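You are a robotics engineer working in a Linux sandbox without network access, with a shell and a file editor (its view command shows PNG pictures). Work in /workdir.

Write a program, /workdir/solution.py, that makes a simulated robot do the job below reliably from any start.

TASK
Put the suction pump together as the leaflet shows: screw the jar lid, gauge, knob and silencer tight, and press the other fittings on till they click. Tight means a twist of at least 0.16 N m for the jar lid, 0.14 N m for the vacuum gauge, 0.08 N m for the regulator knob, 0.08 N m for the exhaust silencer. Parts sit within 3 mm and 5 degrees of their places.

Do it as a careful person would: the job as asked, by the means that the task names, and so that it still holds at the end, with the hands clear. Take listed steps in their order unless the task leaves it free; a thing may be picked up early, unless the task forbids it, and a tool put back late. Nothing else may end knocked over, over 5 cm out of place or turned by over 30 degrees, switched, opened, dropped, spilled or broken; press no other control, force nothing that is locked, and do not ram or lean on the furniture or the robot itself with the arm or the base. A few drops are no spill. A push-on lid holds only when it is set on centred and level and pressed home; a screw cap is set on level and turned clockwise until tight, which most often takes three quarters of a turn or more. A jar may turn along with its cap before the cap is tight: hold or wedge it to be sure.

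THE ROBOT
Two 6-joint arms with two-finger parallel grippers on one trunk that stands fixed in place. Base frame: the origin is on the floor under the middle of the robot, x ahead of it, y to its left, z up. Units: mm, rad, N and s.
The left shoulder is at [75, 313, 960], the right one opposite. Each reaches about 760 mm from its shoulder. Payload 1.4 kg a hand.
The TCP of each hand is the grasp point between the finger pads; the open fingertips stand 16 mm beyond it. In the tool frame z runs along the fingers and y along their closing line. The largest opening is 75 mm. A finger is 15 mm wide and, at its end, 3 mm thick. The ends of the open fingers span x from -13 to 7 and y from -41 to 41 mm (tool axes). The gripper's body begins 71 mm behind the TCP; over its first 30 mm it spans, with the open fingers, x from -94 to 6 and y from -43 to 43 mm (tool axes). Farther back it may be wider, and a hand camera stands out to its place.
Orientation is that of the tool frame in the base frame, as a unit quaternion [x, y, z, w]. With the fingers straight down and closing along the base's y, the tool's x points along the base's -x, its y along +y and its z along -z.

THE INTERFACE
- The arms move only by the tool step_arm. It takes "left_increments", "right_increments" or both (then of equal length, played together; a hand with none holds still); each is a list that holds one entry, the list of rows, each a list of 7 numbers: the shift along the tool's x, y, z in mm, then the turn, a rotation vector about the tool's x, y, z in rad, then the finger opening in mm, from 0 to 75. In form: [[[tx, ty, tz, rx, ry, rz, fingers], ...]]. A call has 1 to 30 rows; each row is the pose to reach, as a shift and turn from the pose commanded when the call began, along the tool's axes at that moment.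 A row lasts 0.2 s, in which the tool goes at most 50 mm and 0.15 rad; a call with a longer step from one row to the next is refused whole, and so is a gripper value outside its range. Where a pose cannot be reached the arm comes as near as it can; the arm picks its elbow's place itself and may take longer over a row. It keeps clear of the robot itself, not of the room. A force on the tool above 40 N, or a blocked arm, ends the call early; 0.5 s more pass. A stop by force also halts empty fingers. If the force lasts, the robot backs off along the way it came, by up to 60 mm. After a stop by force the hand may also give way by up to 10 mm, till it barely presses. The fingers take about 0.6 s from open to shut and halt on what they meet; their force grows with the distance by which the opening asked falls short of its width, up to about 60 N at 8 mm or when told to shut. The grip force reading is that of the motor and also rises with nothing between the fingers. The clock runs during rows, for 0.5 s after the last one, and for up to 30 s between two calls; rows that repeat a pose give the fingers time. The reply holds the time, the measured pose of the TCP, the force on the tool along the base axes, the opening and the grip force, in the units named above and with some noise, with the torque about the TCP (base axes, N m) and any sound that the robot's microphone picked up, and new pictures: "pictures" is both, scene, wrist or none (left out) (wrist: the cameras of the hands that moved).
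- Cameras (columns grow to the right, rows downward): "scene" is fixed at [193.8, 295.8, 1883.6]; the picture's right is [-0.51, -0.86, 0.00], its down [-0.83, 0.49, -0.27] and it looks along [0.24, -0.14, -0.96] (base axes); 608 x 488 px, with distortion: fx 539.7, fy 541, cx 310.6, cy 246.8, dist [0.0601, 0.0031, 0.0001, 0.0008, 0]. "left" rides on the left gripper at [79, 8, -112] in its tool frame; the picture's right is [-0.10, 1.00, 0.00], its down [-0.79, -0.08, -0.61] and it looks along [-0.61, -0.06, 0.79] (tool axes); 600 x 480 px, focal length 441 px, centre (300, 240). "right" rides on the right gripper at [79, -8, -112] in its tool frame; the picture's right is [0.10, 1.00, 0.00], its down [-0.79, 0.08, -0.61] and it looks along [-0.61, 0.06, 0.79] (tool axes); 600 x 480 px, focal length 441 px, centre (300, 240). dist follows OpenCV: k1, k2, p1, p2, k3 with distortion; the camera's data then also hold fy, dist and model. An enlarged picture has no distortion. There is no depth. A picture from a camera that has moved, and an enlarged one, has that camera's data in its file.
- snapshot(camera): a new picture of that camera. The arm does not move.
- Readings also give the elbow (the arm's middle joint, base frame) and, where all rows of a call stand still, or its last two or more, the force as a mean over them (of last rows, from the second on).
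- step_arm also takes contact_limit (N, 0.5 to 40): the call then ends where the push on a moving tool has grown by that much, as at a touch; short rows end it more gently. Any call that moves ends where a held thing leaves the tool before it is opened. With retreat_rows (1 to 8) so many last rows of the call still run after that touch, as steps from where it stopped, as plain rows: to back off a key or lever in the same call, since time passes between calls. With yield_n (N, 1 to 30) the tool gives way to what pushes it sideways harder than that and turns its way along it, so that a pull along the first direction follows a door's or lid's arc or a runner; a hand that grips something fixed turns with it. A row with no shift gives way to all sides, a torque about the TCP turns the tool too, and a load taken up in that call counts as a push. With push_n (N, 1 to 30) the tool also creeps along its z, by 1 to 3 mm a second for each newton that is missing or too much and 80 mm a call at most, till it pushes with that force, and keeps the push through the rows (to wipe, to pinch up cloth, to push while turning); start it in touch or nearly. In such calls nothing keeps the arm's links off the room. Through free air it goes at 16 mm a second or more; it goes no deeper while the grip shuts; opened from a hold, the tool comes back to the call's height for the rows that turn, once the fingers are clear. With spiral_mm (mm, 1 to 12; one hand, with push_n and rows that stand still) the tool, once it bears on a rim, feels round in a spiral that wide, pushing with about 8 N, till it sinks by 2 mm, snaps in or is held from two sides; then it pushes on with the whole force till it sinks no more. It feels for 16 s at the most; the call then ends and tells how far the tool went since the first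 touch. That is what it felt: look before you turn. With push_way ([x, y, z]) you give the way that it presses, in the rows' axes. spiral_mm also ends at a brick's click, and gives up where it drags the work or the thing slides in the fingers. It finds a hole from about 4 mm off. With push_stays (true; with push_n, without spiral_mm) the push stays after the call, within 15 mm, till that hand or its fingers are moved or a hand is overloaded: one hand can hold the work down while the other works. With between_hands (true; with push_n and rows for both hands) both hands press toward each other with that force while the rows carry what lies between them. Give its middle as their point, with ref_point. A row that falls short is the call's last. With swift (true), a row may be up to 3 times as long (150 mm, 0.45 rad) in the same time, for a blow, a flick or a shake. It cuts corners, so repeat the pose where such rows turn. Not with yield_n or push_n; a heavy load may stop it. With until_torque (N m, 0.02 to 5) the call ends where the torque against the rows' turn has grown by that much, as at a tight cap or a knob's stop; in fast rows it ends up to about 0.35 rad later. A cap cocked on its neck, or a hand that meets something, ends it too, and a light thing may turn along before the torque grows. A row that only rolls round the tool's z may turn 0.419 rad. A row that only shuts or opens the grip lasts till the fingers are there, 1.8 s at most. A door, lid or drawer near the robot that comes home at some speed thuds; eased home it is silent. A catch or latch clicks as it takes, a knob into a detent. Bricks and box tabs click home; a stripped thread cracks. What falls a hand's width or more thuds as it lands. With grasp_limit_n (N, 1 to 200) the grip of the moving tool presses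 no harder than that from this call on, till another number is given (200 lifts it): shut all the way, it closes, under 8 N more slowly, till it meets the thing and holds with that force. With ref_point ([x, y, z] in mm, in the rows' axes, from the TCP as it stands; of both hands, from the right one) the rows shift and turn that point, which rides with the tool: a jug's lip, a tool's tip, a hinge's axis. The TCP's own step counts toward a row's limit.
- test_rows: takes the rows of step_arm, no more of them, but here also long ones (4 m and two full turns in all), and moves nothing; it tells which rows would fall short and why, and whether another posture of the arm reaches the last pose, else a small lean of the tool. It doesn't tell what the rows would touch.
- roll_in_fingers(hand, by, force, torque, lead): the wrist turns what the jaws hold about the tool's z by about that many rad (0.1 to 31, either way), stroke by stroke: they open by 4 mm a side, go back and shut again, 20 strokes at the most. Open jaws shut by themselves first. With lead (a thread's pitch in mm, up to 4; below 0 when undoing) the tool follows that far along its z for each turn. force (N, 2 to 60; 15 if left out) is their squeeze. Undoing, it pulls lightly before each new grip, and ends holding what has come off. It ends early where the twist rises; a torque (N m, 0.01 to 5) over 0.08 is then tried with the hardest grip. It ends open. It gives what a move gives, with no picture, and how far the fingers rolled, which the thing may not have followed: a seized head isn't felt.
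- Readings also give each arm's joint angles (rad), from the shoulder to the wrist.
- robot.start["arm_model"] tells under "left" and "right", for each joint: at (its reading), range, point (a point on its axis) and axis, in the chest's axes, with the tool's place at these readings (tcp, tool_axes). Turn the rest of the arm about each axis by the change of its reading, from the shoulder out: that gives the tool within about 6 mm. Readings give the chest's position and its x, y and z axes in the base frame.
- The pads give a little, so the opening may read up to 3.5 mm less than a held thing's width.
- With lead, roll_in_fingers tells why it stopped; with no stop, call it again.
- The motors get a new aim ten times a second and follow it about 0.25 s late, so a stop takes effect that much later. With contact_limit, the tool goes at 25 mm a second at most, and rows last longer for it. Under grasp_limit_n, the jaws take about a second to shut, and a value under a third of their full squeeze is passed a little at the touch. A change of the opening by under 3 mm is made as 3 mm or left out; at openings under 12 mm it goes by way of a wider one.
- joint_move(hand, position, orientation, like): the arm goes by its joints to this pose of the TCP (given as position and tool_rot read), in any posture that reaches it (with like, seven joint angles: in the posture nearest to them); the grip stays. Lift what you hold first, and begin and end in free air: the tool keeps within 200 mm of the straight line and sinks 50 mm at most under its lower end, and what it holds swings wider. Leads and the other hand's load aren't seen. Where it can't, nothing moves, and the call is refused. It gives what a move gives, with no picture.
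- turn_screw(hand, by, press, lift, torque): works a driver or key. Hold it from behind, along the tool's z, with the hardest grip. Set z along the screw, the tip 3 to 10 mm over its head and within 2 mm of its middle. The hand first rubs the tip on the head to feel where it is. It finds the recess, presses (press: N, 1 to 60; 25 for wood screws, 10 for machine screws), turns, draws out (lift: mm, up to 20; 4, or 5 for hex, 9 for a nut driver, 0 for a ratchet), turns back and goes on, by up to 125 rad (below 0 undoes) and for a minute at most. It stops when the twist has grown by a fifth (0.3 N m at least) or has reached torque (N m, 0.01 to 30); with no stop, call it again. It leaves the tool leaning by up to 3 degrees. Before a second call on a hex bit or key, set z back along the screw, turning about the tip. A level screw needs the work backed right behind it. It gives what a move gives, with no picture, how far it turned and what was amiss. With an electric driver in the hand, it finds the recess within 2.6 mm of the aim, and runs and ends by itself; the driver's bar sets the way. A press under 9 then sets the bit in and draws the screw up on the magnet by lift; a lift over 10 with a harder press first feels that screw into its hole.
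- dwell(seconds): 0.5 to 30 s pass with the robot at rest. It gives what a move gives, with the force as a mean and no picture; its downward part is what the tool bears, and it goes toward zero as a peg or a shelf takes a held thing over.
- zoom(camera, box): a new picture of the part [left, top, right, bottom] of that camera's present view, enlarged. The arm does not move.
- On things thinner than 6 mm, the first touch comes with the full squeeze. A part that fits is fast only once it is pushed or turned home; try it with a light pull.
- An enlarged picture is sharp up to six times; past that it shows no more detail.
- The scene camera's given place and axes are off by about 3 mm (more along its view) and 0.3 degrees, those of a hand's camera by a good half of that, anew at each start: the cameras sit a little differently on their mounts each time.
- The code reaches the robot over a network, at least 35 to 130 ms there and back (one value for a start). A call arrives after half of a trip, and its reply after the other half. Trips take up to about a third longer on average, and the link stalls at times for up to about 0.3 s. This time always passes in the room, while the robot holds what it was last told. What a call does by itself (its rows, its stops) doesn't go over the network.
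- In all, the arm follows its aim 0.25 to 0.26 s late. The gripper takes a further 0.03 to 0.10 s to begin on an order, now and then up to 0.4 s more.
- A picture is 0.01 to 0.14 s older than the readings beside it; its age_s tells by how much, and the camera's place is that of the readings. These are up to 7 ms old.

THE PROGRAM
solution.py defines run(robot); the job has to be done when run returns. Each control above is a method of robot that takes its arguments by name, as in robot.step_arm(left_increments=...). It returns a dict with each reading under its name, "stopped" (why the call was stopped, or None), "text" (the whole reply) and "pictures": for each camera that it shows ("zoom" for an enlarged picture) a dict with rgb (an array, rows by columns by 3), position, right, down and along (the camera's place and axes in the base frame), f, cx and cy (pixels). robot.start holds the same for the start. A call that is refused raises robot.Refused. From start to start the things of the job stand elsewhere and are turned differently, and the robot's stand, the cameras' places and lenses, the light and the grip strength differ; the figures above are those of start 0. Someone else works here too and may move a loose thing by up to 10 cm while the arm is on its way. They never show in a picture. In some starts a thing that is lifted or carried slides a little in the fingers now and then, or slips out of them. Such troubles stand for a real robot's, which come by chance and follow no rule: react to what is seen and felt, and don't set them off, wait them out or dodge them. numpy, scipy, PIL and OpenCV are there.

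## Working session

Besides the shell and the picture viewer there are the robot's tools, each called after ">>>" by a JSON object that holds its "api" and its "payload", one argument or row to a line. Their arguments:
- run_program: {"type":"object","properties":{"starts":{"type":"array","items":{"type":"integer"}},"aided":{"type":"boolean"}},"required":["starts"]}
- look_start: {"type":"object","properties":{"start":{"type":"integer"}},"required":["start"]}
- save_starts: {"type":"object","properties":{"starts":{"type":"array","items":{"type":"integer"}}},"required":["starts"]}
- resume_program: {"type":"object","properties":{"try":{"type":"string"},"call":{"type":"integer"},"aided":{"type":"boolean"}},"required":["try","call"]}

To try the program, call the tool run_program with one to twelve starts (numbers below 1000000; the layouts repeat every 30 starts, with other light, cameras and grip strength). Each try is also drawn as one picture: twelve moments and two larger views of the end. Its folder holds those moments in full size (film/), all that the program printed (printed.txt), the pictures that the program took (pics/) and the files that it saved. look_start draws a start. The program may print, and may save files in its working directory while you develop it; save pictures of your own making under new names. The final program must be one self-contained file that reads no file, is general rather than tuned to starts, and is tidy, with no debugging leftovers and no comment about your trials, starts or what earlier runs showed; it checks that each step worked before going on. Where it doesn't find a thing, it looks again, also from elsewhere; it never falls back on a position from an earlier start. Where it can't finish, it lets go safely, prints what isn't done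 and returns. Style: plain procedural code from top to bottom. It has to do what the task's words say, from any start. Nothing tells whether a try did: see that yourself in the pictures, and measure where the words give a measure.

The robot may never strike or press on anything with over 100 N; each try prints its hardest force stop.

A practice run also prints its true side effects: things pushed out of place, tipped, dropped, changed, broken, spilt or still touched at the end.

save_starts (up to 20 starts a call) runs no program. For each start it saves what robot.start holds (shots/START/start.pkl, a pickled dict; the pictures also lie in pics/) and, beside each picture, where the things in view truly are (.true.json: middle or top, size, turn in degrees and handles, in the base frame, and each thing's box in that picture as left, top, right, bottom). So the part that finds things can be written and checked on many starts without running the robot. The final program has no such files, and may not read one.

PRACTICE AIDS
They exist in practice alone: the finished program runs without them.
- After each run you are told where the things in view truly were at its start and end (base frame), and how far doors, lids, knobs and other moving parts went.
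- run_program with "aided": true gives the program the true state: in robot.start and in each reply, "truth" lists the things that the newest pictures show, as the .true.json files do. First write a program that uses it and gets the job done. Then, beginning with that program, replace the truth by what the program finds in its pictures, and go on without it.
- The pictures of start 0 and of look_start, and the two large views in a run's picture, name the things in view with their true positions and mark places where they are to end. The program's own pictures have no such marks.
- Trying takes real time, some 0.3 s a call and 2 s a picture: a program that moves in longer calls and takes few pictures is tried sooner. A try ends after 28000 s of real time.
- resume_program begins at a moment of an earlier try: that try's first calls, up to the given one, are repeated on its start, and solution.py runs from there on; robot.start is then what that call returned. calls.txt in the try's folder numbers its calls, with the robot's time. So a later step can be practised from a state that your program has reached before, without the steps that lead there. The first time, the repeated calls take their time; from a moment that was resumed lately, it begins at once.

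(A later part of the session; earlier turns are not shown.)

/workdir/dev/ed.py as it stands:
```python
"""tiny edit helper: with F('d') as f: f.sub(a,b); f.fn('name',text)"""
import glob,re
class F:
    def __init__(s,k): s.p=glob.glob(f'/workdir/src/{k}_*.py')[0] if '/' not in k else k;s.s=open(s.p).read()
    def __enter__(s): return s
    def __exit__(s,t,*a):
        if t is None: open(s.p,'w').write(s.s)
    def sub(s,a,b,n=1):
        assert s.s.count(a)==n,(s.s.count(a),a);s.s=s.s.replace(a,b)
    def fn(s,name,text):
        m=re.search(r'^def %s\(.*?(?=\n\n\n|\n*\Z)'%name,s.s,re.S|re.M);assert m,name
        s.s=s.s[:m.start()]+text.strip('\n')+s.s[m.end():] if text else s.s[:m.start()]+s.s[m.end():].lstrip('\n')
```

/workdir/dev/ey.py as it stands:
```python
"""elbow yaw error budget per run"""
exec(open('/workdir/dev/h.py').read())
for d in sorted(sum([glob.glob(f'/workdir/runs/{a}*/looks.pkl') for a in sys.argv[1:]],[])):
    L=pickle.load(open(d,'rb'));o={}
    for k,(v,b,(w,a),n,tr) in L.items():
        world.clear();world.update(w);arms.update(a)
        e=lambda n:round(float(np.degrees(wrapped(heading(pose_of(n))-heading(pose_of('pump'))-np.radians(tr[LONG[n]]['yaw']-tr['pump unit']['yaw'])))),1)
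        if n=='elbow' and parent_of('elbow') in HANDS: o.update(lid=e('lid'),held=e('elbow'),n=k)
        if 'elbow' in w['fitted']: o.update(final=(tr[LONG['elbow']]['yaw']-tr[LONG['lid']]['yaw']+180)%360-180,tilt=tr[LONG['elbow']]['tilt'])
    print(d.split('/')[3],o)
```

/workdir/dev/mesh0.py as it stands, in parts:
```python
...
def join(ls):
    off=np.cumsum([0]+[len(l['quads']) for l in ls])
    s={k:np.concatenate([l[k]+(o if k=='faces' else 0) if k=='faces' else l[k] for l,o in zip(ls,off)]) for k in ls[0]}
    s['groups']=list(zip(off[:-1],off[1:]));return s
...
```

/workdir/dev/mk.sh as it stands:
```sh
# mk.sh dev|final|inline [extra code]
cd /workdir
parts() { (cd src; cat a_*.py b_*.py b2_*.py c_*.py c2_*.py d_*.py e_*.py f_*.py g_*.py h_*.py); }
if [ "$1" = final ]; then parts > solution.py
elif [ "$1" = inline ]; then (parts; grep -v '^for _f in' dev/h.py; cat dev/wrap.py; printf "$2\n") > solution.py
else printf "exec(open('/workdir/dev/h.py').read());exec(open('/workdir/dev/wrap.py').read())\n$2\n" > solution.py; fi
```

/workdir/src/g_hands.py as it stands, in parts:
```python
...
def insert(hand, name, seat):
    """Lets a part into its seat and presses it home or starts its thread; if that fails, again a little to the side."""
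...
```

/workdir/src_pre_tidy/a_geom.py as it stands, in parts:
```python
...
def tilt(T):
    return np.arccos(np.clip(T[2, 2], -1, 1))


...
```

```bash
cd /workdir && export OMP_NUM_THREADS=1 OPENBLAS_NUM_THREADS=1 && cat > /tmp/cmp.py <<'EOF'
import glob,ast,numpy as np,builtins,symtable
def load(d):
    ns={};src=''
    for f in sorted(glob.glob(d+'/*.py'),key=lambda p:p.replace('2_','~')): src+=open(f).read()
    exec(src,ns);return ns,src
A,sa=load('src_pre_tidy');B,sb=load('src')
def eq(a,b):
    if isinstance(a,dict): return a.keys()==b.keys() and all(eq(a[k],b[k]) for k in a)
    if isinstance(a,(list,tuple)): return len(a)==len(b) and all(eq(x,y) for x,y in zip(a,b))
    if isinstance(a,np.ndarray): return np.array_equal(a,b)
    return a==b
for k in A:
    if k.isupper() and not eq(A[k],B[k]): print('DIFF',k)
fa={n.name:n for n in ast.parse(sa).body if isinstance(n,ast.FunctionDef)};fb={n.name:n for n in ast.parse(sb).body if isinstance(n,ast.FunctionDef)}
import difflib
def body(n):
    b=n.body[1:] if ast.get_docstring(n) else n.body
    return '\n'.join(ast.unparse(x) for x in b).split('\n')
for k in fa:
    d=[l for l in difflib.unified_diff(body(fa[k]),body(fb[k]),n=0,lineterm='') if l[0] in '+-' and l[:3] not in('+++','---')]
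    if d and 'shape' not in k: print('==',k);print('\n'.join(l[0]+l[1:].strip()[:150] for l in d))
# unused / undefined names
tree=ast.parse(sb);used=[n.id for n in ast.walk(tree) if isinstance(n,ast.Name) and isinstance(n.ctx,ast.Load)]
print('unused globals',[k for k in B if k not in used and k!='__builtins__'])
def walk(t):
    for s in t.get_symbols():
        if s.is_global() and s.is_referenced() and s.get_name() not in B and not hasattr(builtins,s.get_name()): print('undefined',t.get_name(),s.get_name())
    for c in t.get_children(): walk(c)
walk(symtable.symtable(sb,'x','exec'))
for k,n in fb.items():
    st={x.id for x in ast.walk(n) if isinstance(x,ast.Name) and isinstance(x.ctx,ast.Store)}|{a.arg for a in n.args.args};ld={x.id for x in ast.walk(n) if isinstance(x,ast.Name) and isinstance(x.ctx,ast.Load)}
    if st-ld-{'_'}: print('unused local',k,st-ld-{'_'})
EOF
python /tmp/cmp.py
```

```text
== kind
-return {'colours': np.atleast_1d(colours), 'period': 2 * np.pi / fold if fold else 0, 'rests': rests, 'proof': proof}
+period = 2 * np.pi / fold if fold else 0
+return {'colours': np.atleast_1d(colours), 'period': period, 'rests': rests, 'proof': proof}
== balance_colours
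-uv = project(view, apply(inverse(camera_pose(view)), grid))
+uv = pixels_of(view, grid)
== sensitivities
-joints = -(np.cross(points[:, None] - apply(root_error(hand), hinges), pulls[:, None]) * axes).sum(2) * (name != hand)
+levers = points[:, None] - apply(root_error(hand), hinges)
+joints = -(np.cross(levers, pulls[:, None]) * axes).sum(2) * (name != hand)
== best_step
-steps = [improved(blocks, stiffness, present, step, (3, 3, 2, 2, 1.6, 1.6, 1, 1)) for step in steps[np.argsort(-promise)[:120]]]
+promising = steps[np.argsort(-promise)[:120]]
+steps = [improved(blocks, stiffness, present, step, (3, 3, 2, 2, 1.6, 1.6, 1, 1)) for step in promising]
== fit
-effects = {key: effect for key, effect in sensitivities(view, name, line, calibrate).items() if key in slots}
-offsets, weights = edge_candidates(view, line, int(2.2 * (min(blur, 4) if name in HANDS else blur) + 2))
+effects = sensitivities(view, name, line, calibrate)
+effects = {key: effect for key, effect in effects.items() if key in slots}
+reach = int(2.2 * (min(blur, 4) if name in HANDS else blur) + 2)
+offsets, weights = edge_candidates(view, line, reach)
-support = {name: np.concatenate([[]] + [edge_pulls(block, step, blur).max(1) for block in blocks if block['name'] == name]) for name in spreads}
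+pulls = [(block['name'], edge_pulls(block, step, blur).max(1)) for block in blocks]
+support = {name: np.concatenate([[]] + [borne for each, borne in pulls if each == name]) for name in spreads}
== telling_colour
-return max(KINDS[name]['colours'], key=lambda colour: (solid['normals'][solid['colour'] == colour] @ R[2]).max() > 0.3)
+upward = solid['normals'] @ R[2]
+return max(KINDS[name]['colours'], key=lambda colour: upward[solid['colour'] == colour].max() > 0.3)
== coverage
-return within - 0.5 * (~around).sum() * sample(layers[telling_colour(name, T[:3, :3])], uv[:, around][:, ::3]).mean(1)
+beside = sample(layers[telling_colour(name, T[:3, :3])], uv[:, around][:, ::3]).mean(1)
+return within - 0.5 * (~around).sum() * beside
== guesses
-votes = [sample(layers[id(view)][colour], project(view, apply(inverse(camera_pose(view)), cells))) for view in views]
+votes = [sample(layers[id(view)][colour], pixels_of(view, cells)) for view in views]
-spot, around = (cv2.GaussianBlur(np.maximum(votes + 0.25, 0) ** 2, (0, 0), solid['radius'] / k) for k in (14, 5))
+votes = np.maximum(votes + 0.25, 0) ** 2
+spot, around = (cv2.GaussianBlur(votes, (0, 0), solid['radius'] / k) for k in (14, 5))
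-votes[(np.linalg.norm((cells - peak)[..., :2], axis=2) < solid['radius'] + 10) | (votes < votes.max() / 8)] = 0
+taken = np.linalg.norm((cells - peak)[..., :2], axis=2) < solid['radius'] + 10
+votes[taken | (votes < votes.max() / 8)] = 0
-trials = [resting_pose(name, rot_z(yaw) @ R, peak - rot_z(yaw) @ (core - R @ solid['middle'])) for yaw in yaws]
+trials = [resting_pose(name, spin @ R, peak - spin @ (core - R @ solid['middle'])) for spin in rot_z(yaws)]
-found += [(best[k], shifted(trials[k], shifts[scores[k].argmax()])) for k in tops[np.argsort(-best[tops])[:2]]]
-return [T for score, T in sorted(found, key=lambda item: -item[0]) if score > 0.25 * max((score for score, _ in found))]
+for k in tops[np.argsort(-best[tops])[:2]]:
+found.append((best[k], shifted(trials[k], shifts[scores[k].argmax()])))
+found.sort(key=lambda item: -item[0])
+return [T for score, T in found if score > 0.25 * found[0][0]]
== find_fallen
-turns = [rot_z(spin) @ rot_x(flip) for spin in np.arange(0, KINDS[name]['period'] or 1, np.pi / 2) for flip in (0, np.pi)]
+spins = np.arange(0, KINDS[name]['period'] or 1, np.pi / 2)
+turns = [rot_z(spin) @ rot_x(flip) for spin in spins for flip in (0, np.pi)]
== clearance
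-gaps = np.minimum((np.minimum(balls[..., 2] - TABLE_Z, world['wall'] - balls[..., 1]) - balls[..., 3]).min(-1), most)
+gaps = np.minimum(balls[..., 2] - TABLE_Z, world['wall'] - balls[..., 1]) - balls[..., 3]
+gaps = np.minimum(gaps.min(-1), most)
== gap_between
-squares = (balls[..., :3] ** 2).sum(-1)[..., None] + (others[:, :3] ** 2).sum(-1) - 2 * balls[..., :3] @ others[:, :3].T
+a, b = (balls[..., :3], others[:, :3])
+squares = (a ** 2).sum(-1)[..., None] + (b ** 2).sum(-1) - 2 * a @ b.T
== take_in
-levers = jacobian(hand, q)[:3]
-q += levers.T @ np.linalg.solve(levers @ levers.T + 40000.0 * np.eye(3), reply[hand + '_position'] - forward(hand, q)[:3, 3])
+levers, miss = (jacobian(hand, q)[:3], reply[hand + '_position'] - forward(hand, q)[:3, 3])
+q += levers.T @ np.linalg.solve(levers @ levers.T + 40000.0 * np.eye(3), miss)
== route
-aim = np.clip(start + (goal - start) * random.uniform() + (0.1 + count / 700) * aside, JOINT_LOW + 0.12, JOINT_HIGH - 0.12)
+aim = start + (goal - start) * random.uniform() + (0.1 + count / 700) * aside
+aim = np.clip(aim, JOINT_LOW + 0.12, JOINT_HIGH - 0.12)
== begin
-world.update(robot=robot, things={}, fitted=[], lost={}, doubted={}, change=None, heard='', wall=630, random=np.random.default_rng(0))
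+world.update(robot=robot, random=np.random.default_rng(0), things={}, fitted=[], lost={}, doubted={}, change=None, heard='', wall=630)
== calibrate_roughly
-votes = np.array([sample(layer, project(view, apply(inverse(camera_pose(view)), cells))) for view, layer in zip(views, layers)])
+votes = np.array([sample(layer, pixels_of(view, cells)) for view, layer in zip(views, layers)])
== find_leaflet
-votes.append(sample(layer * unclaimed(view, ()), project(view, apply(inverse(camera_pose(view)), cells))))
+votes.append(sample(layer * unclaimed(view, ()), pixels_of(view, cells)))
== viewpoint
-yaw, lean, side, distance = world['random'].uniform((-2, -0.5, -0.6, distances[0]), (2, 0.9, 0.6, distances[1]), (1500, 4)).T
+least, most = ((-2, -0.5, -0.6, distances[0]), (2, 0.9, 0.6, distances[1]))
+yaw, lean, side, distance = world['random'].uniform(least, most, (1500, 4)).T
== look_from_elsewhere
-return 0.3 * np.linalg.norm(q - arms[hand]['q'], axis=1) - np.linalg.norm((q[:, None] - earlier) * (1, 1, 1, 2, 1.5, 0.5), axis=2).min(1)
+novelty = np.linalg.norm((q[:, None] - earlier) * (1, 1, 1, 2, 1.5, 0.5), axis=2).min(1)
+return 0.3 * np.linalg.norm(q - arms[hand]['q'], axis=1) - novelty
== survey
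-fit(views, {**dict.fromkeys(LANDMARKS, STANDING), **dict.fromkeys(found, RESTING)}, (6, 3, 1.6, 1, 1), calibrate=True)
+spreads = {**dict.fromkeys(LANDMARKS, STANDING), **dict.fromkeys(found, RESTING)}
+fit(views, spreads, (6, 3, 1.6, 1, 1), calibrate=True)
== pose_costs
-costs[usable] = np.where((clearance(grown, without, 2) > -1.5 - leeway) & (beside > 2) & (trunk_gap(behind) > 3), cost, np.inf)
+free = (clearance(grown, without, 2) > -1.5 - leeway) & (beside > 2) & (trunk_gap(behind) > 3)
+costs[usable] = np.where(free, cost, np.inf)
== hardest_push
-return 0.67 / (np.linalg.norm((effects[..., 3:, :] * effects[..., 2:3, :] / 1000 / STIFFNESS).sum(-1), axis=-1) + 1e-09)
+give = (effects[..., 3:, :] * effects[..., 2:3, :] / 1000 / STIFFNESS).sum(-1)
+return 0.67 / (np.linalg.norm(give, axis=-1) + 1e-09)
== pick_costs
-costs[k][suits] += pose_costs(hand, tools, place['width'], [name], leeway) + lifting_costs(hand, tools, 50, leeway)
+costs[k][suits] += pose_costs(hand, tools, place['width'], [name], leeway)
+costs[k][suits] += lifting_costs(hand, tools, 50, leeway)
== plan_towing
-gaps = np.min([gap_to(carried(np.array([shifted(T, way), swung]), skin), tray, pose_of(tray), 35) for tray in TRAYS], 0)
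+ends = carried(np.array([shifted(T, way), swung]), skin)
+gaps = np.min([gap_to(ends, tray, pose_of(tray), 35) for tray in TRAYS], 0)
== plan_setting_down
-T = np.array([resting_pose(name, rot_z(world['random'].uniform(0, 2 * np.pi)) @ R, place) for place in places[free]])
+spins = rot_z(world['random'].uniform(0, 2 * np.pi, free.sum()))
+T = np.array([resting_pose(name, spin @ R, place) for spin, place in zip(spins, places[free])])
== plan_meeting
-T = pose(Rotation.from_quat(random.normal(size=(6000, 4))).as_matrix(), random.uniform((300, -120, 880), (520, 120, 1150), (6000, 3)))
+R = Rotation.from_quat(random.normal(size=(6000, 4))).as_matrix()
+T = pose(R, random.uniform((300, -120, 880), (520, 120, 1150), (len(R), 3)))
== choose_grasp
+choicest = np.where(picks == picks.min(-1, keepdims=True), picks, np.inf)
-for k, *index in cheapest(np.where(picks == picks.min(-1, keepdims=True), picks, np.inf), 40 if CHANGES[way] else 6):
-index = tuple(index)
-if plan_change(way, HANDS[k], name, grasps_of(name)[index], JOBS[name]['holds'][index[0]]['width'], seats):
+for k, *index in cheapest(choicest, 40 if CHANGES[way] else 6):
+index, width = (tuple(index), JOBS[name]['holds'][index[0]]['width'])
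+if plan_change(way, HANDS[k], name, grasps_of(name)[index], width, seats):
== trim
-options.append((((effects @ step - miss) ** 2).sum() + ((effects * LANDING)[:, joints] ** 2).sum() / 2, step))
+scatter = ((effects * LANDING)[:, joints] ** 2).sum() / 2
+options.append((((effects @ step - miss) ** 2).sum() + scatter, step))
== check_ball
-mouth = seat_poses('ball')[0][:3, 3]
-goal = viewpoint(hand, mouth, (180, 280), lambda q, sight: sight[:, 2] + 0.01 * np.linalg.norm(q - arms[hand]['q'], axis=1))
+mouth, here = (seat_poses('ball')[0][:3, 3], arms[hand]['q'])
+goal = viewpoint(hand, mouth, (180, 280), lambda q, sight: sight[:, 2] + 0.01 * np.linalg.norm(q - here, axis=1))
-uv = project(view, apply(inverse(camera_pose(view)), mouth + np.vstack([circle(r, 16) for r in (3, 6, 8)])))
+uv = pixels_of(view, mouth + np.vstack([circle(r, 16) for r in (3, 6, 8)]))
== shows_on_seat
-return share > 0.25 and (JOBS[name]['way'] == 'screw' or clicked() or (length(miss[:3]) < 3 and length(miss[3:]) < 0.06))
+down = JOBS[name]['way'] == 'screw' or clicked() or (length(miss[:3]) < 3 and length(miss[3:]) < 0.06)
+return share > 0.25 and down
unused globals ['__doc__', 'tilt', 'run']
undefined top z
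undefined top a
undefined top hand
undefined top x
undefined top y
undefined top at
undefined top width
```

```bash
cd /workdir && export OMP_NUM_THREADS=1 OPENBLAS_NUM_THREADS=1 && python - <<'EOF'
import sys; sys.path.insert(0,'/workdir/dev')
from ed import F
with F('a') as f: f.fn('tilt','')
open('/workdir/dev/h.py','a').write('\ndef tilt(T): return np.arccos(np.clip(T[2,2],-1,1))\n')
EOF
grep -n -B3 -A6 "def heading" src/a_geom.py; time bash dev/dryall.sh; cat dev/q.sh; cat dev/fin.py; df -h /workdir | tail -1
```

```text
101-    return float(np.linalg.norm(v))
102-
103-
104:def heading(T):
105-    return np.arctan2(T[1, 0], T[0, 0])
106-
107-
108-def wrapped(a, period=2 * np.pi):
109-    return (a + period / 2) % period - period / 2
110-
## dry0  574 #248 end; real 27 []
## dry11  582 #248 end; real 20 []
## dry13  564 #238 end; real 22 []
## dry1  601 #251 end; real 24 []
## dry2  631 #264 end; real 31 []
## dry3 434s #192 holster: !no grasp suits it! SEARCH#192 SEARCH#192
485s #209 wand: !r/src/f_plan.py", line 358, in choose_grasp!
  File "/workdir/src/f_plan.py", line 172, in seat_costs
  File "/workdir/src/f_plan.py", line 74, in seat_poses
  File "/workdir/src/c_vision.py", line 60, in pose_of
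    return pose_of(parent_of(name), view) @ world["things"][name]["pose"] !'holster'!
 485 #209 end; real 11 ['holster', 'wand', 'handle']
## dry4  567 #249 end; real 19 []
## dry7  557 #238 end; real 23 []
## dry8  538 #231 end; real 24 []
## dry9  618 #265 end; real 21 []
# q.sh RUN: only the lines with something unusual
cd /workdir; python dev/s.py $@ | cut -c1-900 | sed 's/ seat 0\.[0-9]* d\[[ 012-]*\] tilt 0\/[0123]$//; s/ <stopped in row[^>]*left the tool[^>]*> ![^!]*!/ SLIP/g; s/ 20N <snap> 2[0-9]N\| <snap> 20N\| <snap>\| 20N 2[78]N$\| 19N$//; s/ 20N 25N 30N 34N 38N/ 38N/g' | grep -v '^[0-9]*s #[0-9]* [a-z]*:\( [lr][0-9/-]*\(([a-z ]*)\)\?\( [LR]#[0-9]*\)*\)* in[-0-9]*\( st:[lr0-9/-]* T\(5[3-6]\|7[0-4]\|21[3-8]\)[0-9] T[0-9]*\)\?$'
"""last true pose of each part against its seat"""
exec(open('/workdir/dev/h.py').read())
for d in sorted(sum([glob.glob(f'/workdir/runs/{a}*/log.pkl') for a in sys.argv[1:]],[])):
    M,log=pickle.load(open(d,'rb'));tr={};at={};hist=[]
    for n,(name,kw,r) in log.items():
        for t in r.get('truth',[]): tr[t['name']]=t
        for t in r.get('truth',[]):
            at[t['name']]=(n,dict(tr))
            if t['name']=='suction wand' and t['centre'][2]<836 and t['centre'][2]>830 and (not hist or hist[-1][1]!=t['tilt']): hist.append((n,t['tilt']))
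    o=[]
    for p in PARTS:
        if p in('ball','elbow'): continue
        n,T=at[LONG[p]];blank();G=truth_pose(T['pump unit'],'pump');G[2,3]=TABLE_Z;put('pump',G)
        for q in PARTS: put(q,seat_poses(q)[0])
        e=np.array(T[LONG[p]]['centre'])-middle_of(p);tl=T[LONG[p]]['tilt']
        if length(e)>1.9 or tl>1: o.append(f'{p}{e.round(1)}/{tl}')
    print(d.split('/')[3][4:],*o,hist)
/dev/vda        252G  5.1G   77G   7% /
real	1m52.310s
user	3m37.628s
sys	0m3.176s
```

```bash
cd /workdir && bash dev/mk.sh inline && wc solution.py
```

```text
  2858  17212 143285 solution.py
```

>>> {"api": "run_program", "payload": {
  "starts": [90,91,92,93,94,95,96,97,98,99],
  "aided": true
}}

```text
start 90: the program ran to its end; ended at 1321 s after 611 calls; force stops 0; side effects: none; picture: runs/048_start90/film.png
truly, at the start (base frame, mm): pump unit middle [487.0, 197.0, 799.0], turned 84.0 degrees; collection jar middle [541.0, 573.0, 794.0], turned -91.0 degrees; float cage middle [619.0, 381.0, 764.0], turned 95.0 degrees; float ball middle [444.0, 409.0, 753.0], turned -91.0 degrees; jar gasket middle [445.0, 494.0, 756.0], turned -91.0 degrees; wand holster middle [625.0, 528.0, 783.0], turned -80.0 degrees; suction wand middle [534.0, -198.0, 813.0], turned -90.0 degrees; jar lid middle [441.0, 574.0, 764.0], turned -91.0 degrees; patient elbow middle [348.0, 435.0, 757.0], turned -91.0 degrees; bacteria filter middle [440.0, -27.0, 768.0], turned -90.0 degrees; link pipe middle [335.0, -83.0, 768.0], turned -90.0 degrees; vacuum gauge middle [431.0, -126.0, 759.0], turned -71.0 degrees; regulator knob middle [408.0, -216.0, 758.0], turned 30.0 degrees; exhaust silencer middle [373.0, -70.0, 756.0], turned -84.0 degrees; carrying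 handle middle [570.0, -99.0, 775.0], turned 161.0 degrees; jar tray middle [450.0, 494.0, 752.0], turned -91.0 degrees
truly, at the end (base frame, mm): pump unit middle [434.0, 193.0, 799.0], turned 84.0 degrees; collection jar middle [424.0, 106.0, 810.0], turned -96.0 degrees; wand holster middle [368.0, 87.0, 802.0], turned -102.0 degrees; suction wand middle [368.0, 88.0, 833.0], turned -50.0 degrees; jar lid middle [424.0, 106.0, 870.0], turned 40.0 degrees; patient elbow middle [441.0, 85.0, 889.0], turned 41.0 degrees; bacteria filter middle [433.0, 188.0, 867.0], turned -67.0 degrees; link pipe middle [429.0, 147.0, 900.0], turned 83.0 degrees; vacuum gauge middle [487.0, 290.0, 858.0], turned -32.0 degrees; regulator knob middle [488.0, 225.0, 857.0], turned 72.0 degrees; carrying handle middle [379.0, 244.0, 877.0], turned -96.0 degrees; jar tray middle [450.0, 494.0, 752.0], turned -91.0 degrees

start 91: the program ran to its end; ended at 1279 s after 615 calls; force stops 0; side effects: none; picture: runs/048_start91/film.png
truly, at the start (base frame, mm): pump unit middle [488.0, 46.0, 799.0], turned 144.0 degrees; collection jar middle [596.0, 397.0, 794.0], turned -113.0 degrees; float cage middle [581.0, 309.0, 768.0], turned 79.0 degrees; float ball middle [498.0, 265.0, 753.0], turned -90.0 degrees; jar gasket middle [498.0, 350.0, 756.0], turned -90.0 degrees; wand holster middle [687.0, 375.0, 783.0], turned 67.0 degrees; suction wand middle [615.0, -339.0, 813.0], turned -84.0 degrees; jar lid middle [493.0, 430.0, 764.0], turned -90.0 degrees; patient elbow middle [402.0, 290.0, 757.0], turned -90.0 degrees; bacteria filter middle [465.0, -260.0, 767.0], turned 140.0 degrees; link pipe middle [404.0, -248.0, 768.0], turned -84.0 degrees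; vacuum gauge middle [554.0, -253.0, 759.0], turned 28.0 degrees; regulator knob middle [538.0, -370.0, 758.0], turned 169.0 degrees; exhaust silencer middle [453.0, -324.0, 756.0], turned 158.0 degrees; carrying handle middle [639.0, -173.0, 775.0], turned -7.0 degrees; fittings tray middle [506.0, -266.0, 762.0], turned -84.0 degrees
truly, at the end (base frame, mm): pump unit middle [488.0, 46.0, 799.0], turned 144.0 degrees; collection jar middle [559.0, -5.0, 810.0], turned -126.0 degrees; float cage middle [559.0, -5.0, 848.0], turned 40.0 degrees; wand holster middle [546.0, -63.0, 802.0], turned 61.0 degrees; suction wand middle [545.0, -64.0, 833.0], turned -60.0 degrees; jar lid middle [559.0, -5.0, 870.0], turned 24.0 degrees; patient elbow middle [570.0, -29.0, 889.0], turned 25.0 degrees; bacteria filter middle [492.0, 43.0, 867.0], turned -135.0 degrees; link pipe middle [525.0, 19.0, 900.0], turned 144.0 degrees; vacuum gauge middle [431.0, 140.0, 858.0], turned 120.0 degrees; regulator knob middle [487.0, 109.0, 857.0], turned -135.0 degrees; exhaust silencer middle [387.0, 91.0, 863.0], turned -47.0 degrees; carrying handle middle [416.0, 24.0, 877.0], turned -37.0 degrees; jar tray middle [502.0, 350.0, 752.0], turned -90.0 degrees

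start 92: the program ran to its end; ended at 1581 s after 734 calls; force stops 0; side effects: none; picture: runs/048_start92/film.png
truly, at the start (base frame, mm): pump unit middle [493.0, -3.0, 799.0], turned -87.0 degrees; collection jar middle [477.0, 376.0, 794.0], turned -99.0 degrees; float cage middle [591.0, 189.0, 764.0], turned 2.0 degrees; float ball middle [393.0, 211.0, 753.0], turned -89.0 degrees; jar gasket middle [391.0, 296.0, 756.0], turned -89.0 degrees; wand holster middle [572.0, 285.0, 783.0], turned 10.0 degrees; suction wand middle [486.0, -383.0, 813.0], turned -92.0 degrees; jar lid middle [384.0, 376.0, 764.0], turned -89.0 degrees; patient elbow middle [296.0, 234.0, 757.0], turned -89.0 degrees; bacteria filter middle [509.0, -324.0, 763.0], turned 48.0 degrees; link pipe middle [302.0, -277.0, 752.0], turned 170.0 degrees; vacuum gauge middle [394.0, -295.0, 759.0], turned -92.0 degrees; regulator knob middle [434.0, -369.0, 758.0], turned 99.0 degrees; exhaust silencer middle [379.0, -237.0, 757.0], turned 94.0 degrees; carrying handle middle [453.0, -278.0, 752.0], turned -86.0 degrees; fittings tray middle [389.0, -295.0, 762.0], turned -92.0 degrees
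truly, at the end (base frame, mm): pump unit middle [493.0, -3.0, 799.0], turned -87.0 degrees; collection jar middle [489.0, 85.0, 810.0], turned -87.0 degrees; wand holster middle [541.0, 111.0, 802.0], turned 43.0 degrees; suction wand middle [541.0, 112.0, 833.0], turned -59.0 degrees; jar lid middle [489.0, 85.0, 870.0], turned 47.0 degrees; patient elbow middle [508.0, 67.0, 889.0], turned 48.0 degrees; bacteria filter middle [493.0, 2.0, 867.0], turned 119.0 degrees; link pipe middle [491.0, 43.0, 900.0], turned -87.0 degrees; vacuum gauge middle [457.0, -107.0, 858.0], turned -74.0 degrees; regulator knob middle [445.0, -44.0, 857.0], turned 149.0 degrees; exhaust silencer middle [523.0, -110.0, 863.0], turned -44.0 degrees; carrying handle middle [556.0, -45.0, 877.0], turned -87.0 degrees; jar tray middle [394.0, 296.0, 752.0], turned -89.0 degrees; fittings tray middle [388.0, -294.0, 762.0], turned -92.0 degrees

start 93: the program ran to its end; ended at 1483 s after 699 calls; force stops 0; side effects: none; picture: runs/048_start93/film.png
truly, at the start (base frame, mm): pump unit middle [513.0, 153.0, 799.0], turned -150.0 degrees; collection jar middle [520.0, 437.0, 794.0], turned -99.0 degrees; float cage middle [641.0, 378.0, 764.0], turned 146.0 degrees; float ball middle [441.0, 360.0, 753.0], turned -87.0 degrees; jar gasket middle [436.0, 444.0, 756.0], turned -87.0 degrees; wand holster middle [624.0, 527.0, 783.0], turned 62.0 degrees; suction wand middle [584.0, -230.0, 813.0], turned -87.0 degrees; jar lid middle [426.0, 524.0, 764.0], turned -87.0 degrees; patient elbow middle [343.0, 379.0, 757.0], turned -87.0 degrees; bacteria filter middle [576.0, -104.0, 767.0], turned -139.0 degrees; link pipe middle [390.0, -260.0, 752.0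], turned 2.0 degrees; vacuum gauge middle [483.0, -135.0, 759.0], turned -123.0 degrees; regulator knob middle [348.0, -207.0, 758.0], turned 94.0 degrees; exhaust silencer middle [419.0, -73.0, 756.0], turned 55.0 degrees; carrying handle middle [507.0, -228.0, 752.0], turned 166.0 degrees; jar tray middle [441.0, 445.0, 752.0], turned -87.0 degrees
truly, at the end (base frame, mm): pump unit middle [452.0, 162.0, 799.0], turned -133.0 degrees; collection jar middle [512.0, 226.0, 810.0], turned -133.0 degrees; wand holster middle [568.0, 207.0, 802.0], turned 48.0 degrees; suction wand middle [569.0, 206.0, 833.0], turned 87.0 degrees; jar lid middle [512.0, 226.0, 870.0], turned 45.0 degrees; patient elbow middle [531.0, 208.0, 889.0], turned 48.0 degrees; bacteria filter middle [455.0, 166.0, 867.0], turned -75.0 degrees; link pipe middle [484.0, 196.0, 900.0], turned -133.0 degrees; vacuum gauge middle [352.0, 116.0, 858.0], turned -91.0 degrees; regulator knob middle [390.0, 169.0, 857.0], turned 126.0 degrees; exhaust silencer middle [396.0, 67.0, 863.0], turned -63.0 degrees; carrying handle middle [465.0, 88.0, 877.0], turned 47.0 degrees

start 94: the program ran to its end; ended at 1392 s after 675 calls; force stops 0; side effects: none; picture: runs/048_start94/film.png
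truly, at the start (base frame, mm): pump unit middle [524.0, -1.0, 799.0], turned -12.0 degrees; collection jar middle [594.0, 403.0, 794.0], turned -99.0 degrees; float ball middle [474.0, 255.0, 753.0], turned -99.0 degrees; jar gasket middle [488.0, 339.0, 756.0], turned -99.0 degrees; wand holster middle [595.0, 296.0, 786.0], turned -11.0 degrees; suction wand middle [553.0, -385.0, 813.0], turned -90.0 degrees; jar lid middle [496.0, 419.0, 764.0], turned -99.0 degrees; patient elbow middle [383.0, 296.0, 757.0], turned -99.0 degrees; bacteria filter middle [458.0, -215.0, 768.0], turned -90.0 degrees; link pipe middle [355.0, -230.0, 752.0], turned -31.0 degrees; vacuum gauge middle [495.0, -306.0, 759.0], turned 158.0 degrees; regulator knob middle [333.0, -390.0, 758.0], turned 81.0 degrees; exhaust silencer middle [414.0, -408.0, 757.0], turned 84.0 degrees; carrying handle middle [577.0, -336.0, 766.0], turned -67.0 degrees; fittings tray middle [453.0, -300.0, 762.0], turned -90.0 degrees; jar tray middle [493.0, 338.0, 752.0], turned -99.0 degrees
truly, at the end (base frame, mm): pump unit middle [524.0, -1.0, 799.0], turned -12.0 degrees; collection jar middle [437.0, 18.0, 810.0], turned -102.0 degrees; float cage middle [437.0, 18.0, 848.0], turned 147.0 degrees; wand holster middle [426.0, 76.0, 802.0], turned -99.0 degrees; jar lid middle [437.0, 18.0, 870.0], turned 17.0 degrees; patient elbow middle [445.0, -7.0, 889.0], turned 19.0 degrees; bacteria filter middle [519.0, 0.0, 867.0], turned -116.0 degrees; link pipe middle [479.0, 9.0, 900.0], turned -12.0 degrees; vacuum gauge middle [615.0, -63.0, 858.0], turned 177.0 degrees; regulator knob middle [550.0, -58.0, 857.0], turned 159.0 degrees; exhaust silencer middle [634.0, 0.0, 863.0], turned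 -41.0 degrees; carrying handle middle [580.0, 48.0, 877.0], turned 168.0 degrees; fittings tray middle [452.0, -301.0, 762.0], turned -90.0 degrees; jar tray middle [492.0, 338.0, 752.0], turned -99.0 degrees

start 95: the program ran to its end; ended at 1684 s after 831 calls; force stops 0; side effects: none; picture: runs/048_start95/film.png
truly, at the start (base frame, mm): pump unit middle [518.0, 47.0, 799.0], turned 18.0 degrees; collection jar middle [527.0, 337.0, 794.0], turned 34.0 degrees; float cage middle [645.0, 234.0, 764.0], turned 175.0 degrees; float ball middle [439.0, 260.0, 753.0], turned -92.0 degrees; jar gasket middle [443.0, 345.0, 756.0], turned -92.0 degrees; wand holster middle [626.0, 292.0, 783.0], turned -173.0 degrees; suction wand middle [551.0, -322.0, 813.0], turned -86.0 degrees; jar lid middle [441.0, 425.0, 764.0], turned -92.0 degrees; patient elbow middle [344.0, 289.0, 757.0], turned -92.0 degrees; bacteria filter middle [461.0, -268.0, 767.0], turned 162.0 degrees; link pipe middle [304.0, -252.0, 766.0], turned -115.0 degrees; vacuum gauge middle [388.0, -258.0, 759.0], turned -56.0 degrees; regulator knob middle [483.0, -359.0, 758.0], turned 18.0 degrees; exhaust silencer middle [360.0, -157.0, 757.0], turned -25.0 degrees; carrying handle middle [587.0, -162.0, 775.0], turned -118.0 degrees; fittings tray middle [446.0, -244.0, 762.0], turned -86.0 degrees
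truly, at the end (base frame, mm): pump unit middle [518.0, 47.0, 799.0], turned 18.0 degrees; collection jar middle [434.0, 20.0, 810.0], turned 18.0 degrees; bacteria filter middle [513.0, 46.0, 867.0], turned -134.0 degrees; link pipe middle [473.0, 34.0, 900.0], turned 18.0 degrees; vacuum gauge middle [628.0, 39.0, 858.0], turned -24.0 degrees; regulator knob middle [569.0, 12.0, 857.0], turned 66.0 degrees; exhaust silencer middle [613.0, 104.0, 863.0], turned 81.0 degrees; carrying handle middle [542.0, 118.0, 877.0], turned -162.0 degrees; jar tray middle [447.0, 344.0, 752.0], turned -92.0 degrees; fittings tray middle [446.0, -244.0, 762.0], turned -86.0 degrees

start 96: the program ran to its end; ended at 1407 s after 661 calls; force stops 0; side effects: none; picture: runs/048_start96/film.png
truly, at the start (base frame, mm): pump unit middle [484.0, 79.0, 799.0], turned 173.0 degrees; collection jar middle [596.0, 481.0, 794.0], turned -90.0 degrees; float cage middle [671.0, 360.0, 764.0], turned -154.0 degrees; float ball middle [500.0, 316.0, 753.0], turned -90.0 degrees; jar gasket middle [501.0, 401.0, 756.0], turned -90.0 degrees; wand holster middle [689.0, 282.0, 783.0], turned -169.0 degrees; suction wand middle [601.0, -289.0, 813.0], turned -84.0 degrees; jar lid middle [496.0, 481.0, 764.0], turned -90.0 degrees; patient elbow middle [404.0, 342.0, 757.0], turned -90.0 degrees; bacteria filter middle [492.0, -283.0, 767.0], turned -43.0 degrees; link pipe middle [408.0, -236.0, 752.0], turned 3.0 degrees; vacuum gauge middle [506.0, -184.0, 759.0], turned -171.0 degrees; regulator knob middle [427.0, -153.0, 758.0], turned 97.0 degrees; exhaust silencer middle [559.0, -314.0, 756.0], turned -33.0 degrees; carrying handle middle [601.0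, -124.0, 775.0], turned 21.0 degrees; jar tray middle [506.0, 401.0, 752.0], turned -90.0 degrees
truly, at the end (base frame, mm): pump unit middle [484.0, 79.0, 799.0], turned 173.0 degrees; collection jar middle [572.0, 68.0, 810.0], turned -97.0 degrees; wand holster middle [589.0, 11.0, 802.0], turned -146.0 degrees; suction wand middle [588.0, 10.0, 833.0], turned -14.0 degrees; jar lid middle [572.0, 68.0, 870.0], turned 55.0 degrees; patient elbow middle [594.0, 53.0, 889.0], turned 59.0 degrees; bacteria filter middle [489.0, 78.0, 867.0], turned 28.0 degrees; link pipe middle [530.0, 73.0, 900.0], turned 173.0 degrees; vacuum gauge middle [388.0, 133.0, 858.0], turned -134.0 degrees; regulator knob middle [453.0, 133.0, 857.0], turned 122.0 degrees; exhaust silencer middle [374.0, 68.0, 863.0], turned -153.0 degrees; carrying handle middle [432.0, 25.0, 877.0], turned -7.0 degrees; jar tray middle [505.0, 402.0, 752.0], turned -90.0 degrees

start 97: the program ran to its end; ended at 1274 s after 598 calls; force stops 0; side effects: none; picture: runs/048_start97/film.png
truly, at the start (base frame, mm): pump unit middle [382.0, 15.0, 799.0], turned 172.0 degrees; collection jar middle [479.0, 422.0, 794.0], turned -65.0 degrees; float cage middle [568.0, 438.0, 764.0], turned -167.0 degrees; float ball middle [407.0, 254.0, 753.0], turned -88.0 degrees; jar gasket middle [403.0, 338.0, 756.0], turned -88.0 degrees; wand holster middle [534.0, 323.0, 786.0], turned 34.0 degrees; suction wand middle [509.0, -342.0, 813.0], turned -92.0 degrees; jar lid middle [395.0, 418.0, 764.0], turned -88.0 degrees; patient elbow middle [309.0, 274.0, 757.0], turned -88.0 degrees; bacteria filter middle [451.0, -156.0, 767.0], turned -139.0 degrees; link pipe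 middle [263.0, -246.0, 766.0], turned -60.0 degrees; vacuum gauge middle [441.0, -311.0, 759.0], turned -92.0 degrees; regulator knob middle [330.0, -326.0, 758.0], turned -52.0 degrees; exhaust silencer middle [368.0, -188.0, 757.0], turned 16.0 degrees; carrying handle middle [545.0, -185.0, 775.0], turned 35.0 degrees; jar tray middle [408.0, 339.0, 752.0], turned -88.0 degrees
truly, at the end (base frame, mm): pump unit middle [381.0, 14.0, 799.0], turned 173.0 degrees; collection jar middle [468.0, 3.0, 810.0], turned -97.0 degrees; float cage middle [468.0, 3.0, 848.0], turned 135.0 degrees; wand holster middle [486.0, -54.0, 802.0], turned 56.0 degrees; suction wand middle [486.0, -53.0, 833.0], turned -24.0 degrees; jar lid middle [468.0, 3.0, 870.0], turned 39.0 degrees; patient elbow middle [485.0, -17.0, 889.0], turned 42.0 degrees; bacteria filter middle [386.0, 13.0, 867.0], turned -116.0 degrees; link pipe middle [427.0, 8.0, 900.0], turned 173.0 degrees; vacuum gauge middle [285.0, 68.0, 858.0], turned -98.0 degrees; regulator knob middle [350.0, 68.0, 857.0], turned 0.0 degrees; exhaust silencer middle [271.0, 4.0, 863.0], turned -128.0 degrees; carrying handle middle [329.0, -40.0, 877.0], turned -7.0 degrees; jar tray middle [408.0, 338.0, 752.0], turned -87.0 degrees; fittings tray middle [411.0, -252.0, 762.0], turned -92.0 degrees

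start 98: the program ran to its end; ended at 1124 s after 527 calls; force stops 0; side effects: none; picture: runs/048_start98/film.png
truly, at the start (base frame, mm): pump unit middle [404.0, 151.0, 799.0], turned 36.0 degrees; collection jar middle [421.0, 553.0, 794.0], turned -93.0 degrees; float cage middle [445.0, 405.0, 768.0], turned 74.0 degrees; float ball middle [316.0, 393.0, 753.0], turned -93.0 degrees; jar gasket middle [321.0, 478.0, 756.0], turned -93.0 degrees; wand holster middle [530.0, 361.0, 783.0], turned -147.0 degrees; suction wand middle [457.0, -238.0, 813.0], turned -90.0 degrees; jar lid middle [321.0, 558.0, 764.0], turned -93.0 degrees; bacteria filter middle [310.0, -78.0, 767.0], turned 84.0 degrees; link pipe middle [368.0, -270.0, 766.0], turned 59.0 degrees; vacuum gauge middle [412.0, -62.0, 759.0], turned 12.0 degrees; regulator knob middle [417.0, -172.0, 758.0], turned -34.0 degrees; exhaust silencer middle [276.0, -161.0, 756.0], turned 12.0 degrees; carrying handle middle [502.0, -126.0, 775.0], turned -45.0 degrees; jar tray middle [326.0, 478.0, 752.0], turned -93.0 degrees; fittings tray middle [357.0, -153.0, 762.0], turned -90.0 degrees
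truly, at the end (base frame, mm): pump unit middle [404.0, 151.0, 799.0], turned 36.0 degrees; collection jar middle [333.0, 99.0, 810.0], turned -144.0 degrees; float cage middle [333.0, 99.0, 848.0], turned 16.0 degrees; jar lid middle [333.0, 99.0, 870.0], turned 4.0 degrees; patient elbow middle [334.0, 73.0, 889.0], turned 3.0 degrees; bacteria filter middle [400.0, 148.0, 867.0], turned 121.0 degrees; link pipe middle [367.0, 124.0, 900.0], turned 37.0 degrees; vacuum gauge middle [511.0, 178.0, 858.0], turned 48.0 degrees; regulator knob middle [464.0, 134.0, 857.0], turned 4.0 degrees; exhaust silencer middle [476.0, 235.0, 863.0], turned 86.0 degrees; carrying handle middle [404.0, 226.0, 877.0], turned 36.0 degrees; jar tray middle [326.0, 478.0, 752.0], turned -93.0 degrees; fittings tray middle [357.0, -153.0, 762.0], turned -90.0 degrees

start 99: the program ran to its end; ended at 1564 s after 741 calls; force stops 0; side effects: none; picture: runs/048_start99/film.png
truly, at the start (base frame, mm): pump unit middle [585.0, 19.0, 799.0], turned 161.0 degrees; collection jar middle [584.0, 443.0, 794.0], turned -86.0 degrees; float cage middle [571.0, 350.0, 768.0], turned 134.0 degrees; float ball middle [500.0, 272.0, 753.0], turned -86.0 degrees; jar gasket middle [495.0, 356.0, 756.0], turned -86.0 degrees; wand holster middle [722.0, 303.0, 783.0], turned 153.0 degrees; suction wand middle [603.0, -335.0, 813.0], turned -90.0 degrees; jar lid middle [484.0, 436.0, 764.0], turned -86.0 degrees; patient elbow middle [403.0, 290.0, 757.0], turned -86.0 degrees; bacteria filter middle [465.0, -191.0, 767.0], turned 3.0 degrees; link pipe middle [400.0, -359.0, 766.0], turned -119.0 degrees; vacuum gauge middle [551.0, -262.0, 759.0], turned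 -167.0 degrees; regulator knob middle [367.0, -251.0, 758.0], turned -85.0 degrees; exhaust silencer middle [531.0, -167.0, 756.0], turned -167.0 degrees; carrying handle middle [541.0, -361.0, 775.0], turned 105.0 degrees; fittings tray middle [503.0, -250.0, 762.0], turned -90.0 degrees
truly, at the end (base frame, mm): pump unit middle [484.0, 43.0, 799.0], turned 173.0 degrees; collection jar middle [571.0, 32.0, 810.0], turned -96.0 degrees; float cage middle [571.0, 33.0, 848.0], turned 114.0 degrees; wand holster middle [589.0, -24.0, 802.0], turned 175.0 degrees; suction wand middle [589.0, -25.0, 833.0], turned -67.0 degrees; jar lid middle [571.0, 32.0, 870.0], turned 56.0 degrees; patient elbow middle [593.0, 17.0, 889.0], turned 54.0 degrees; bacteria filter middle [489.0, 42.0, 867.0], turned 72.0 degrees; link pipe middle [529.0, 38.0, 900.0], turned 174.0 degrees; vacuum gauge middle [387.0, 97.0, 858.0], turned -160.0 degrees; regulator knob middle [452.0, 97.0, 857.0], turned -45.0 degrees; exhaust silencer middle [374.0, 32.0, 863.0], turned 5.0 degrees; carrying handle middle [432.0, -11.0, 877.0], turned 173.0 degrees; jar tray middle [499.0, 357.0, 752.0], turned -86.0 degrees
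```

```bash
cd /workdir && export OMP_NUM_THREADS=1 OPENBLAS_NUM_THREADS=1 && bash dev/q.sh 048; python dev/fin.py 048; python dev/ey.py 048; tail -qn1 runs/048_*/printed.txt
```

```text
## 048_start90 162 #80 survey [] [] <towed left 0 [439. 189. 802.] [434.0, 193.0, 799.0]>
1053s #492 pipe: r1/10(set down) R#498 l0/20 L#512 in6 20N 25N 30N
The pump is assembled.
1321 #611 end; real 1795 in calls 1354
## 048_start91 167 #80 survey [] []
792s #372 gauge: r0/30 R#378 SLIP SEARCH#381 {True 4 d[ 2 -2 -2] tilt 54/54 [558, -267, 762] 54} r0/55 R#398 in3 st:l/0/180 T719 T726
The pump is assembled.
1279 #615 end; real 1777 in calls 1348
## 048_start92 163 #80 survey [] []
421s #217 silencer: r3/90(hand over) !the silencer doesn't show where it was! {True 4 d[ 0 -1 -1] tilt 90/90 [379, -237, 757] 90} r3/90(hand over) R#238 L#247 in2 st:r/30/135 T727 T734
1216s #570 handle: r2/-90(hand over twice) R#576 L#596 !the fingers closed to 0 mm, which isn't its width! L#608 R#621 in8 20N 25N 30N 33N in2 20N 25N 30N 34N 34N in2 20N 25N 30N 34N 34N in14 20N 25N 30N 32N in11 20N 25N 30N 32N !it doesn't go in! R#695 L#704 R#716 in12
The pump is assembled.
1581 #734 end; real 2146 in calls 1637
## 048_start93 170 #81 survey [] [] <towed left 2 [481. 180. 802.] [475.0, 186.0, 806.0]> <towed right 2 [449. 146. 802.] [452.0, 162.0, 799.0]>
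1050s #485 elbow: l2/20 L#491 in9 seat 0.72 d[1 1 0] tilt 1/3
1212s #572 pipe: r3/-90(hand over) SLIP SEARCH#582 {True 4 d[-2 0 3] tilt 98/97 [397, -247, 752] 97} r3/-110(hand over) R#600 L#613 in4
The pump is assembled.
1483 #699 end; real 1895 in calls 1440
## 048_start94 170 #80 survey [] [('handle', [1.0, 1.0, -6.0, -14.0, -0.0])]
170s #80 jar: l0/20 !the jar doesn't show where it was! {True 4 d[ 1 -1 1] tilt 0/0 [567, 390, 794] 0} l0/20 L#96 in0
907s #434 gauge: r0/40 R#440 in3 st:r/48/90 T781 T786
1039s #501 elbow: l2/20 L#507 in5 seat 0.68 d[ 1 -1 0] tilt 1/3
The pump is assembled.
1392 #675 end; real 1897 in calls 1453
## 048_start95 168 #80 survey [] []
1220s #600 holster: l0/30 L#609 in-1 seat 0.62 NO d[0 0 0] tilt 0/0
1276s #630 pipe: r2/0(set down) R#636 r3/-33(hand over) R#649 L#658 in9 20N 25N 27N in7 20N 25N 27N in8 20N 25N 27N in8 20N 25N 27N in9 20N 25N 27N
The pump is assembled.
1684 #831 end; real 2297 in calls 1862
## 048_start96 166 #80 survey [] []
872s #402 elbow: r5/63(hand over) !the way is out of the right arm's reach! l0/0(set down) L#422 l0/40 L#435 in8
1147s #540 wand: r0/48 R#547 in4 seat 0.64 NO d[0 2 0] tilt 0/3 !it isn't on its seat! SEARCH#565 {True 4 d[1 1 0] tilt 4/3 [588, 10, 833] 3} r0/48 R#581 in4 seat 0.68 NO d[-1 1 0] tilt 0/3 !it isn't on its seat! SEARCH#601 {True 4 d[0 1 0] tilt 4/3 [589, 11, 833] 3} r0/48 R#619 in2
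The pump is assembled.
1406 #661 end; real 1809 in calls 1378
## 048_start97 168 #80 survey [] []
168s #80 jar: l0/20 !the jar doesn't show where it was! {True 4 d[ 0 -1 1] tilt 0/0 [474, 370, 794] 0} l0/20 L#97 in1
1102s #508 pipe: l2/40(hand over) <left hand out of reach, approached as far as the arm can: ro> !the left arm didn't get where it was sent! l2/30(hand over) L#519 R#527 in7
The pump is assembled.
1274 #598 end; real 1755 in calls 1316
## 048_start98 163 #80 survey [] []
The pump is assembled.
1124 #527 end; real 1577 in calls 1192
## 048_start99 168 #80 survey [] [] <towed left 2 [535.  30. 802.] [549.0, 24.0, 799.0]> <towed left 2 [505.  35. 802.] [529.0, 31.0, 799.0]> <towed left 2 [483.  39. 802.] [504.0, 36.0, 799.0]> <towed left 2 [458.  47. 802.] [484.0, 43.0, 799.0]>
420s #202 jar: l0/30 L#207 in-1 seat 0.43 NO d[-1 0 0] tilt 0/0
705s #352 silencer: r4/-130(hand over) !it has shifted! r3/-90(hand over) !it has shifted! r4/-150(hand over) !the silencer doesn't show where it was! {True 4 d[ 1 0 -1] tilt 89/90 [583, -207, 757] 90} r3/90(hand over) R#373 L#383 in3 st:l/0/180 T717 T721
1219s #554 elbow: l0/-11(set down) L#559 l0/40 L#573 in9 seat 0.73 d[ 0 -1 -1] tilt 0/0 <swivel -2.9 [52.0, 55.0]> st:l/40/30
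1417s #661 pipe: r0/40 R#667 in4 20N 25N 30N
The pump is assembled.
1564 #741 end; real 1942 in calls 1485
start90 gasket[-1.8  0.3 -0.8]/0 [(548, 0)]
start91 wand[-1.7 -0.6 -0.3]/3 [(584, 3)]
start92 [(560, 0), (561, 1), (632, 0)]
start93 wand[ 1.3 -0.9 -0.3]/2 [(660, 2)]
start94 wand[ 0.1  1.9 -0.3]/1 [(630, 0), (632, 1)]
start95 pipe[-1.6  1.1  0.6]/1 [(741, 1), (822, 0)]
start96 wand[-0.4 -1.8 -0.3]/2 [(555, 3), (626, 0), (627, 1), (651, 2)]
start97 [(562, 0)]
start98 [(496, 1), (518, 0)]
start99 [(706, 0)]
048_start90 {'lid': 0.3, 'held': 0.3, 'n': 434, 'final': 1.0, 'tilt': 1}
048_start91 {'lid': -1.8, 'held': -2.4, 'n': 463, 'final': 1.0, 'tilt': 0}
048_start92 {'lid': -0.6, 'held': -1.0, 'n': 428, 'final': 1.0, 'tilt': 0}
048_start93 {'lid': -0.2, 'held': -2.1, 'n': 495, 'final': 3.0, 'tilt': 1}
048_start94 {'lid': 0.6, 'held': -0.8, 'n': 511, 'final': 2.0, 'tilt': 1}
048_start95 {'lid': -0.9, 'held': -0.2, 'n': 560, 'final': 1.0, 'tilt': 0}
048_start96 {'lid': 0.4, 'held': -2.4, 'n': 439, 'final': 4.0, 'tilt': 0}
048_start97 {'lid': 0.5, 'held': -1.9, 'n': 441, 'final': 3.0, 'tilt': 0}
048_start98 {'lid': -0.8, 'held': 0.2, 'n': 397, 'final': -1.0, 'tilt': 0}
048_start99 {'lid': -0.2, 'held': 2.6, 'n': 577, 'final': -2.0, 'tilt': 0}
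```

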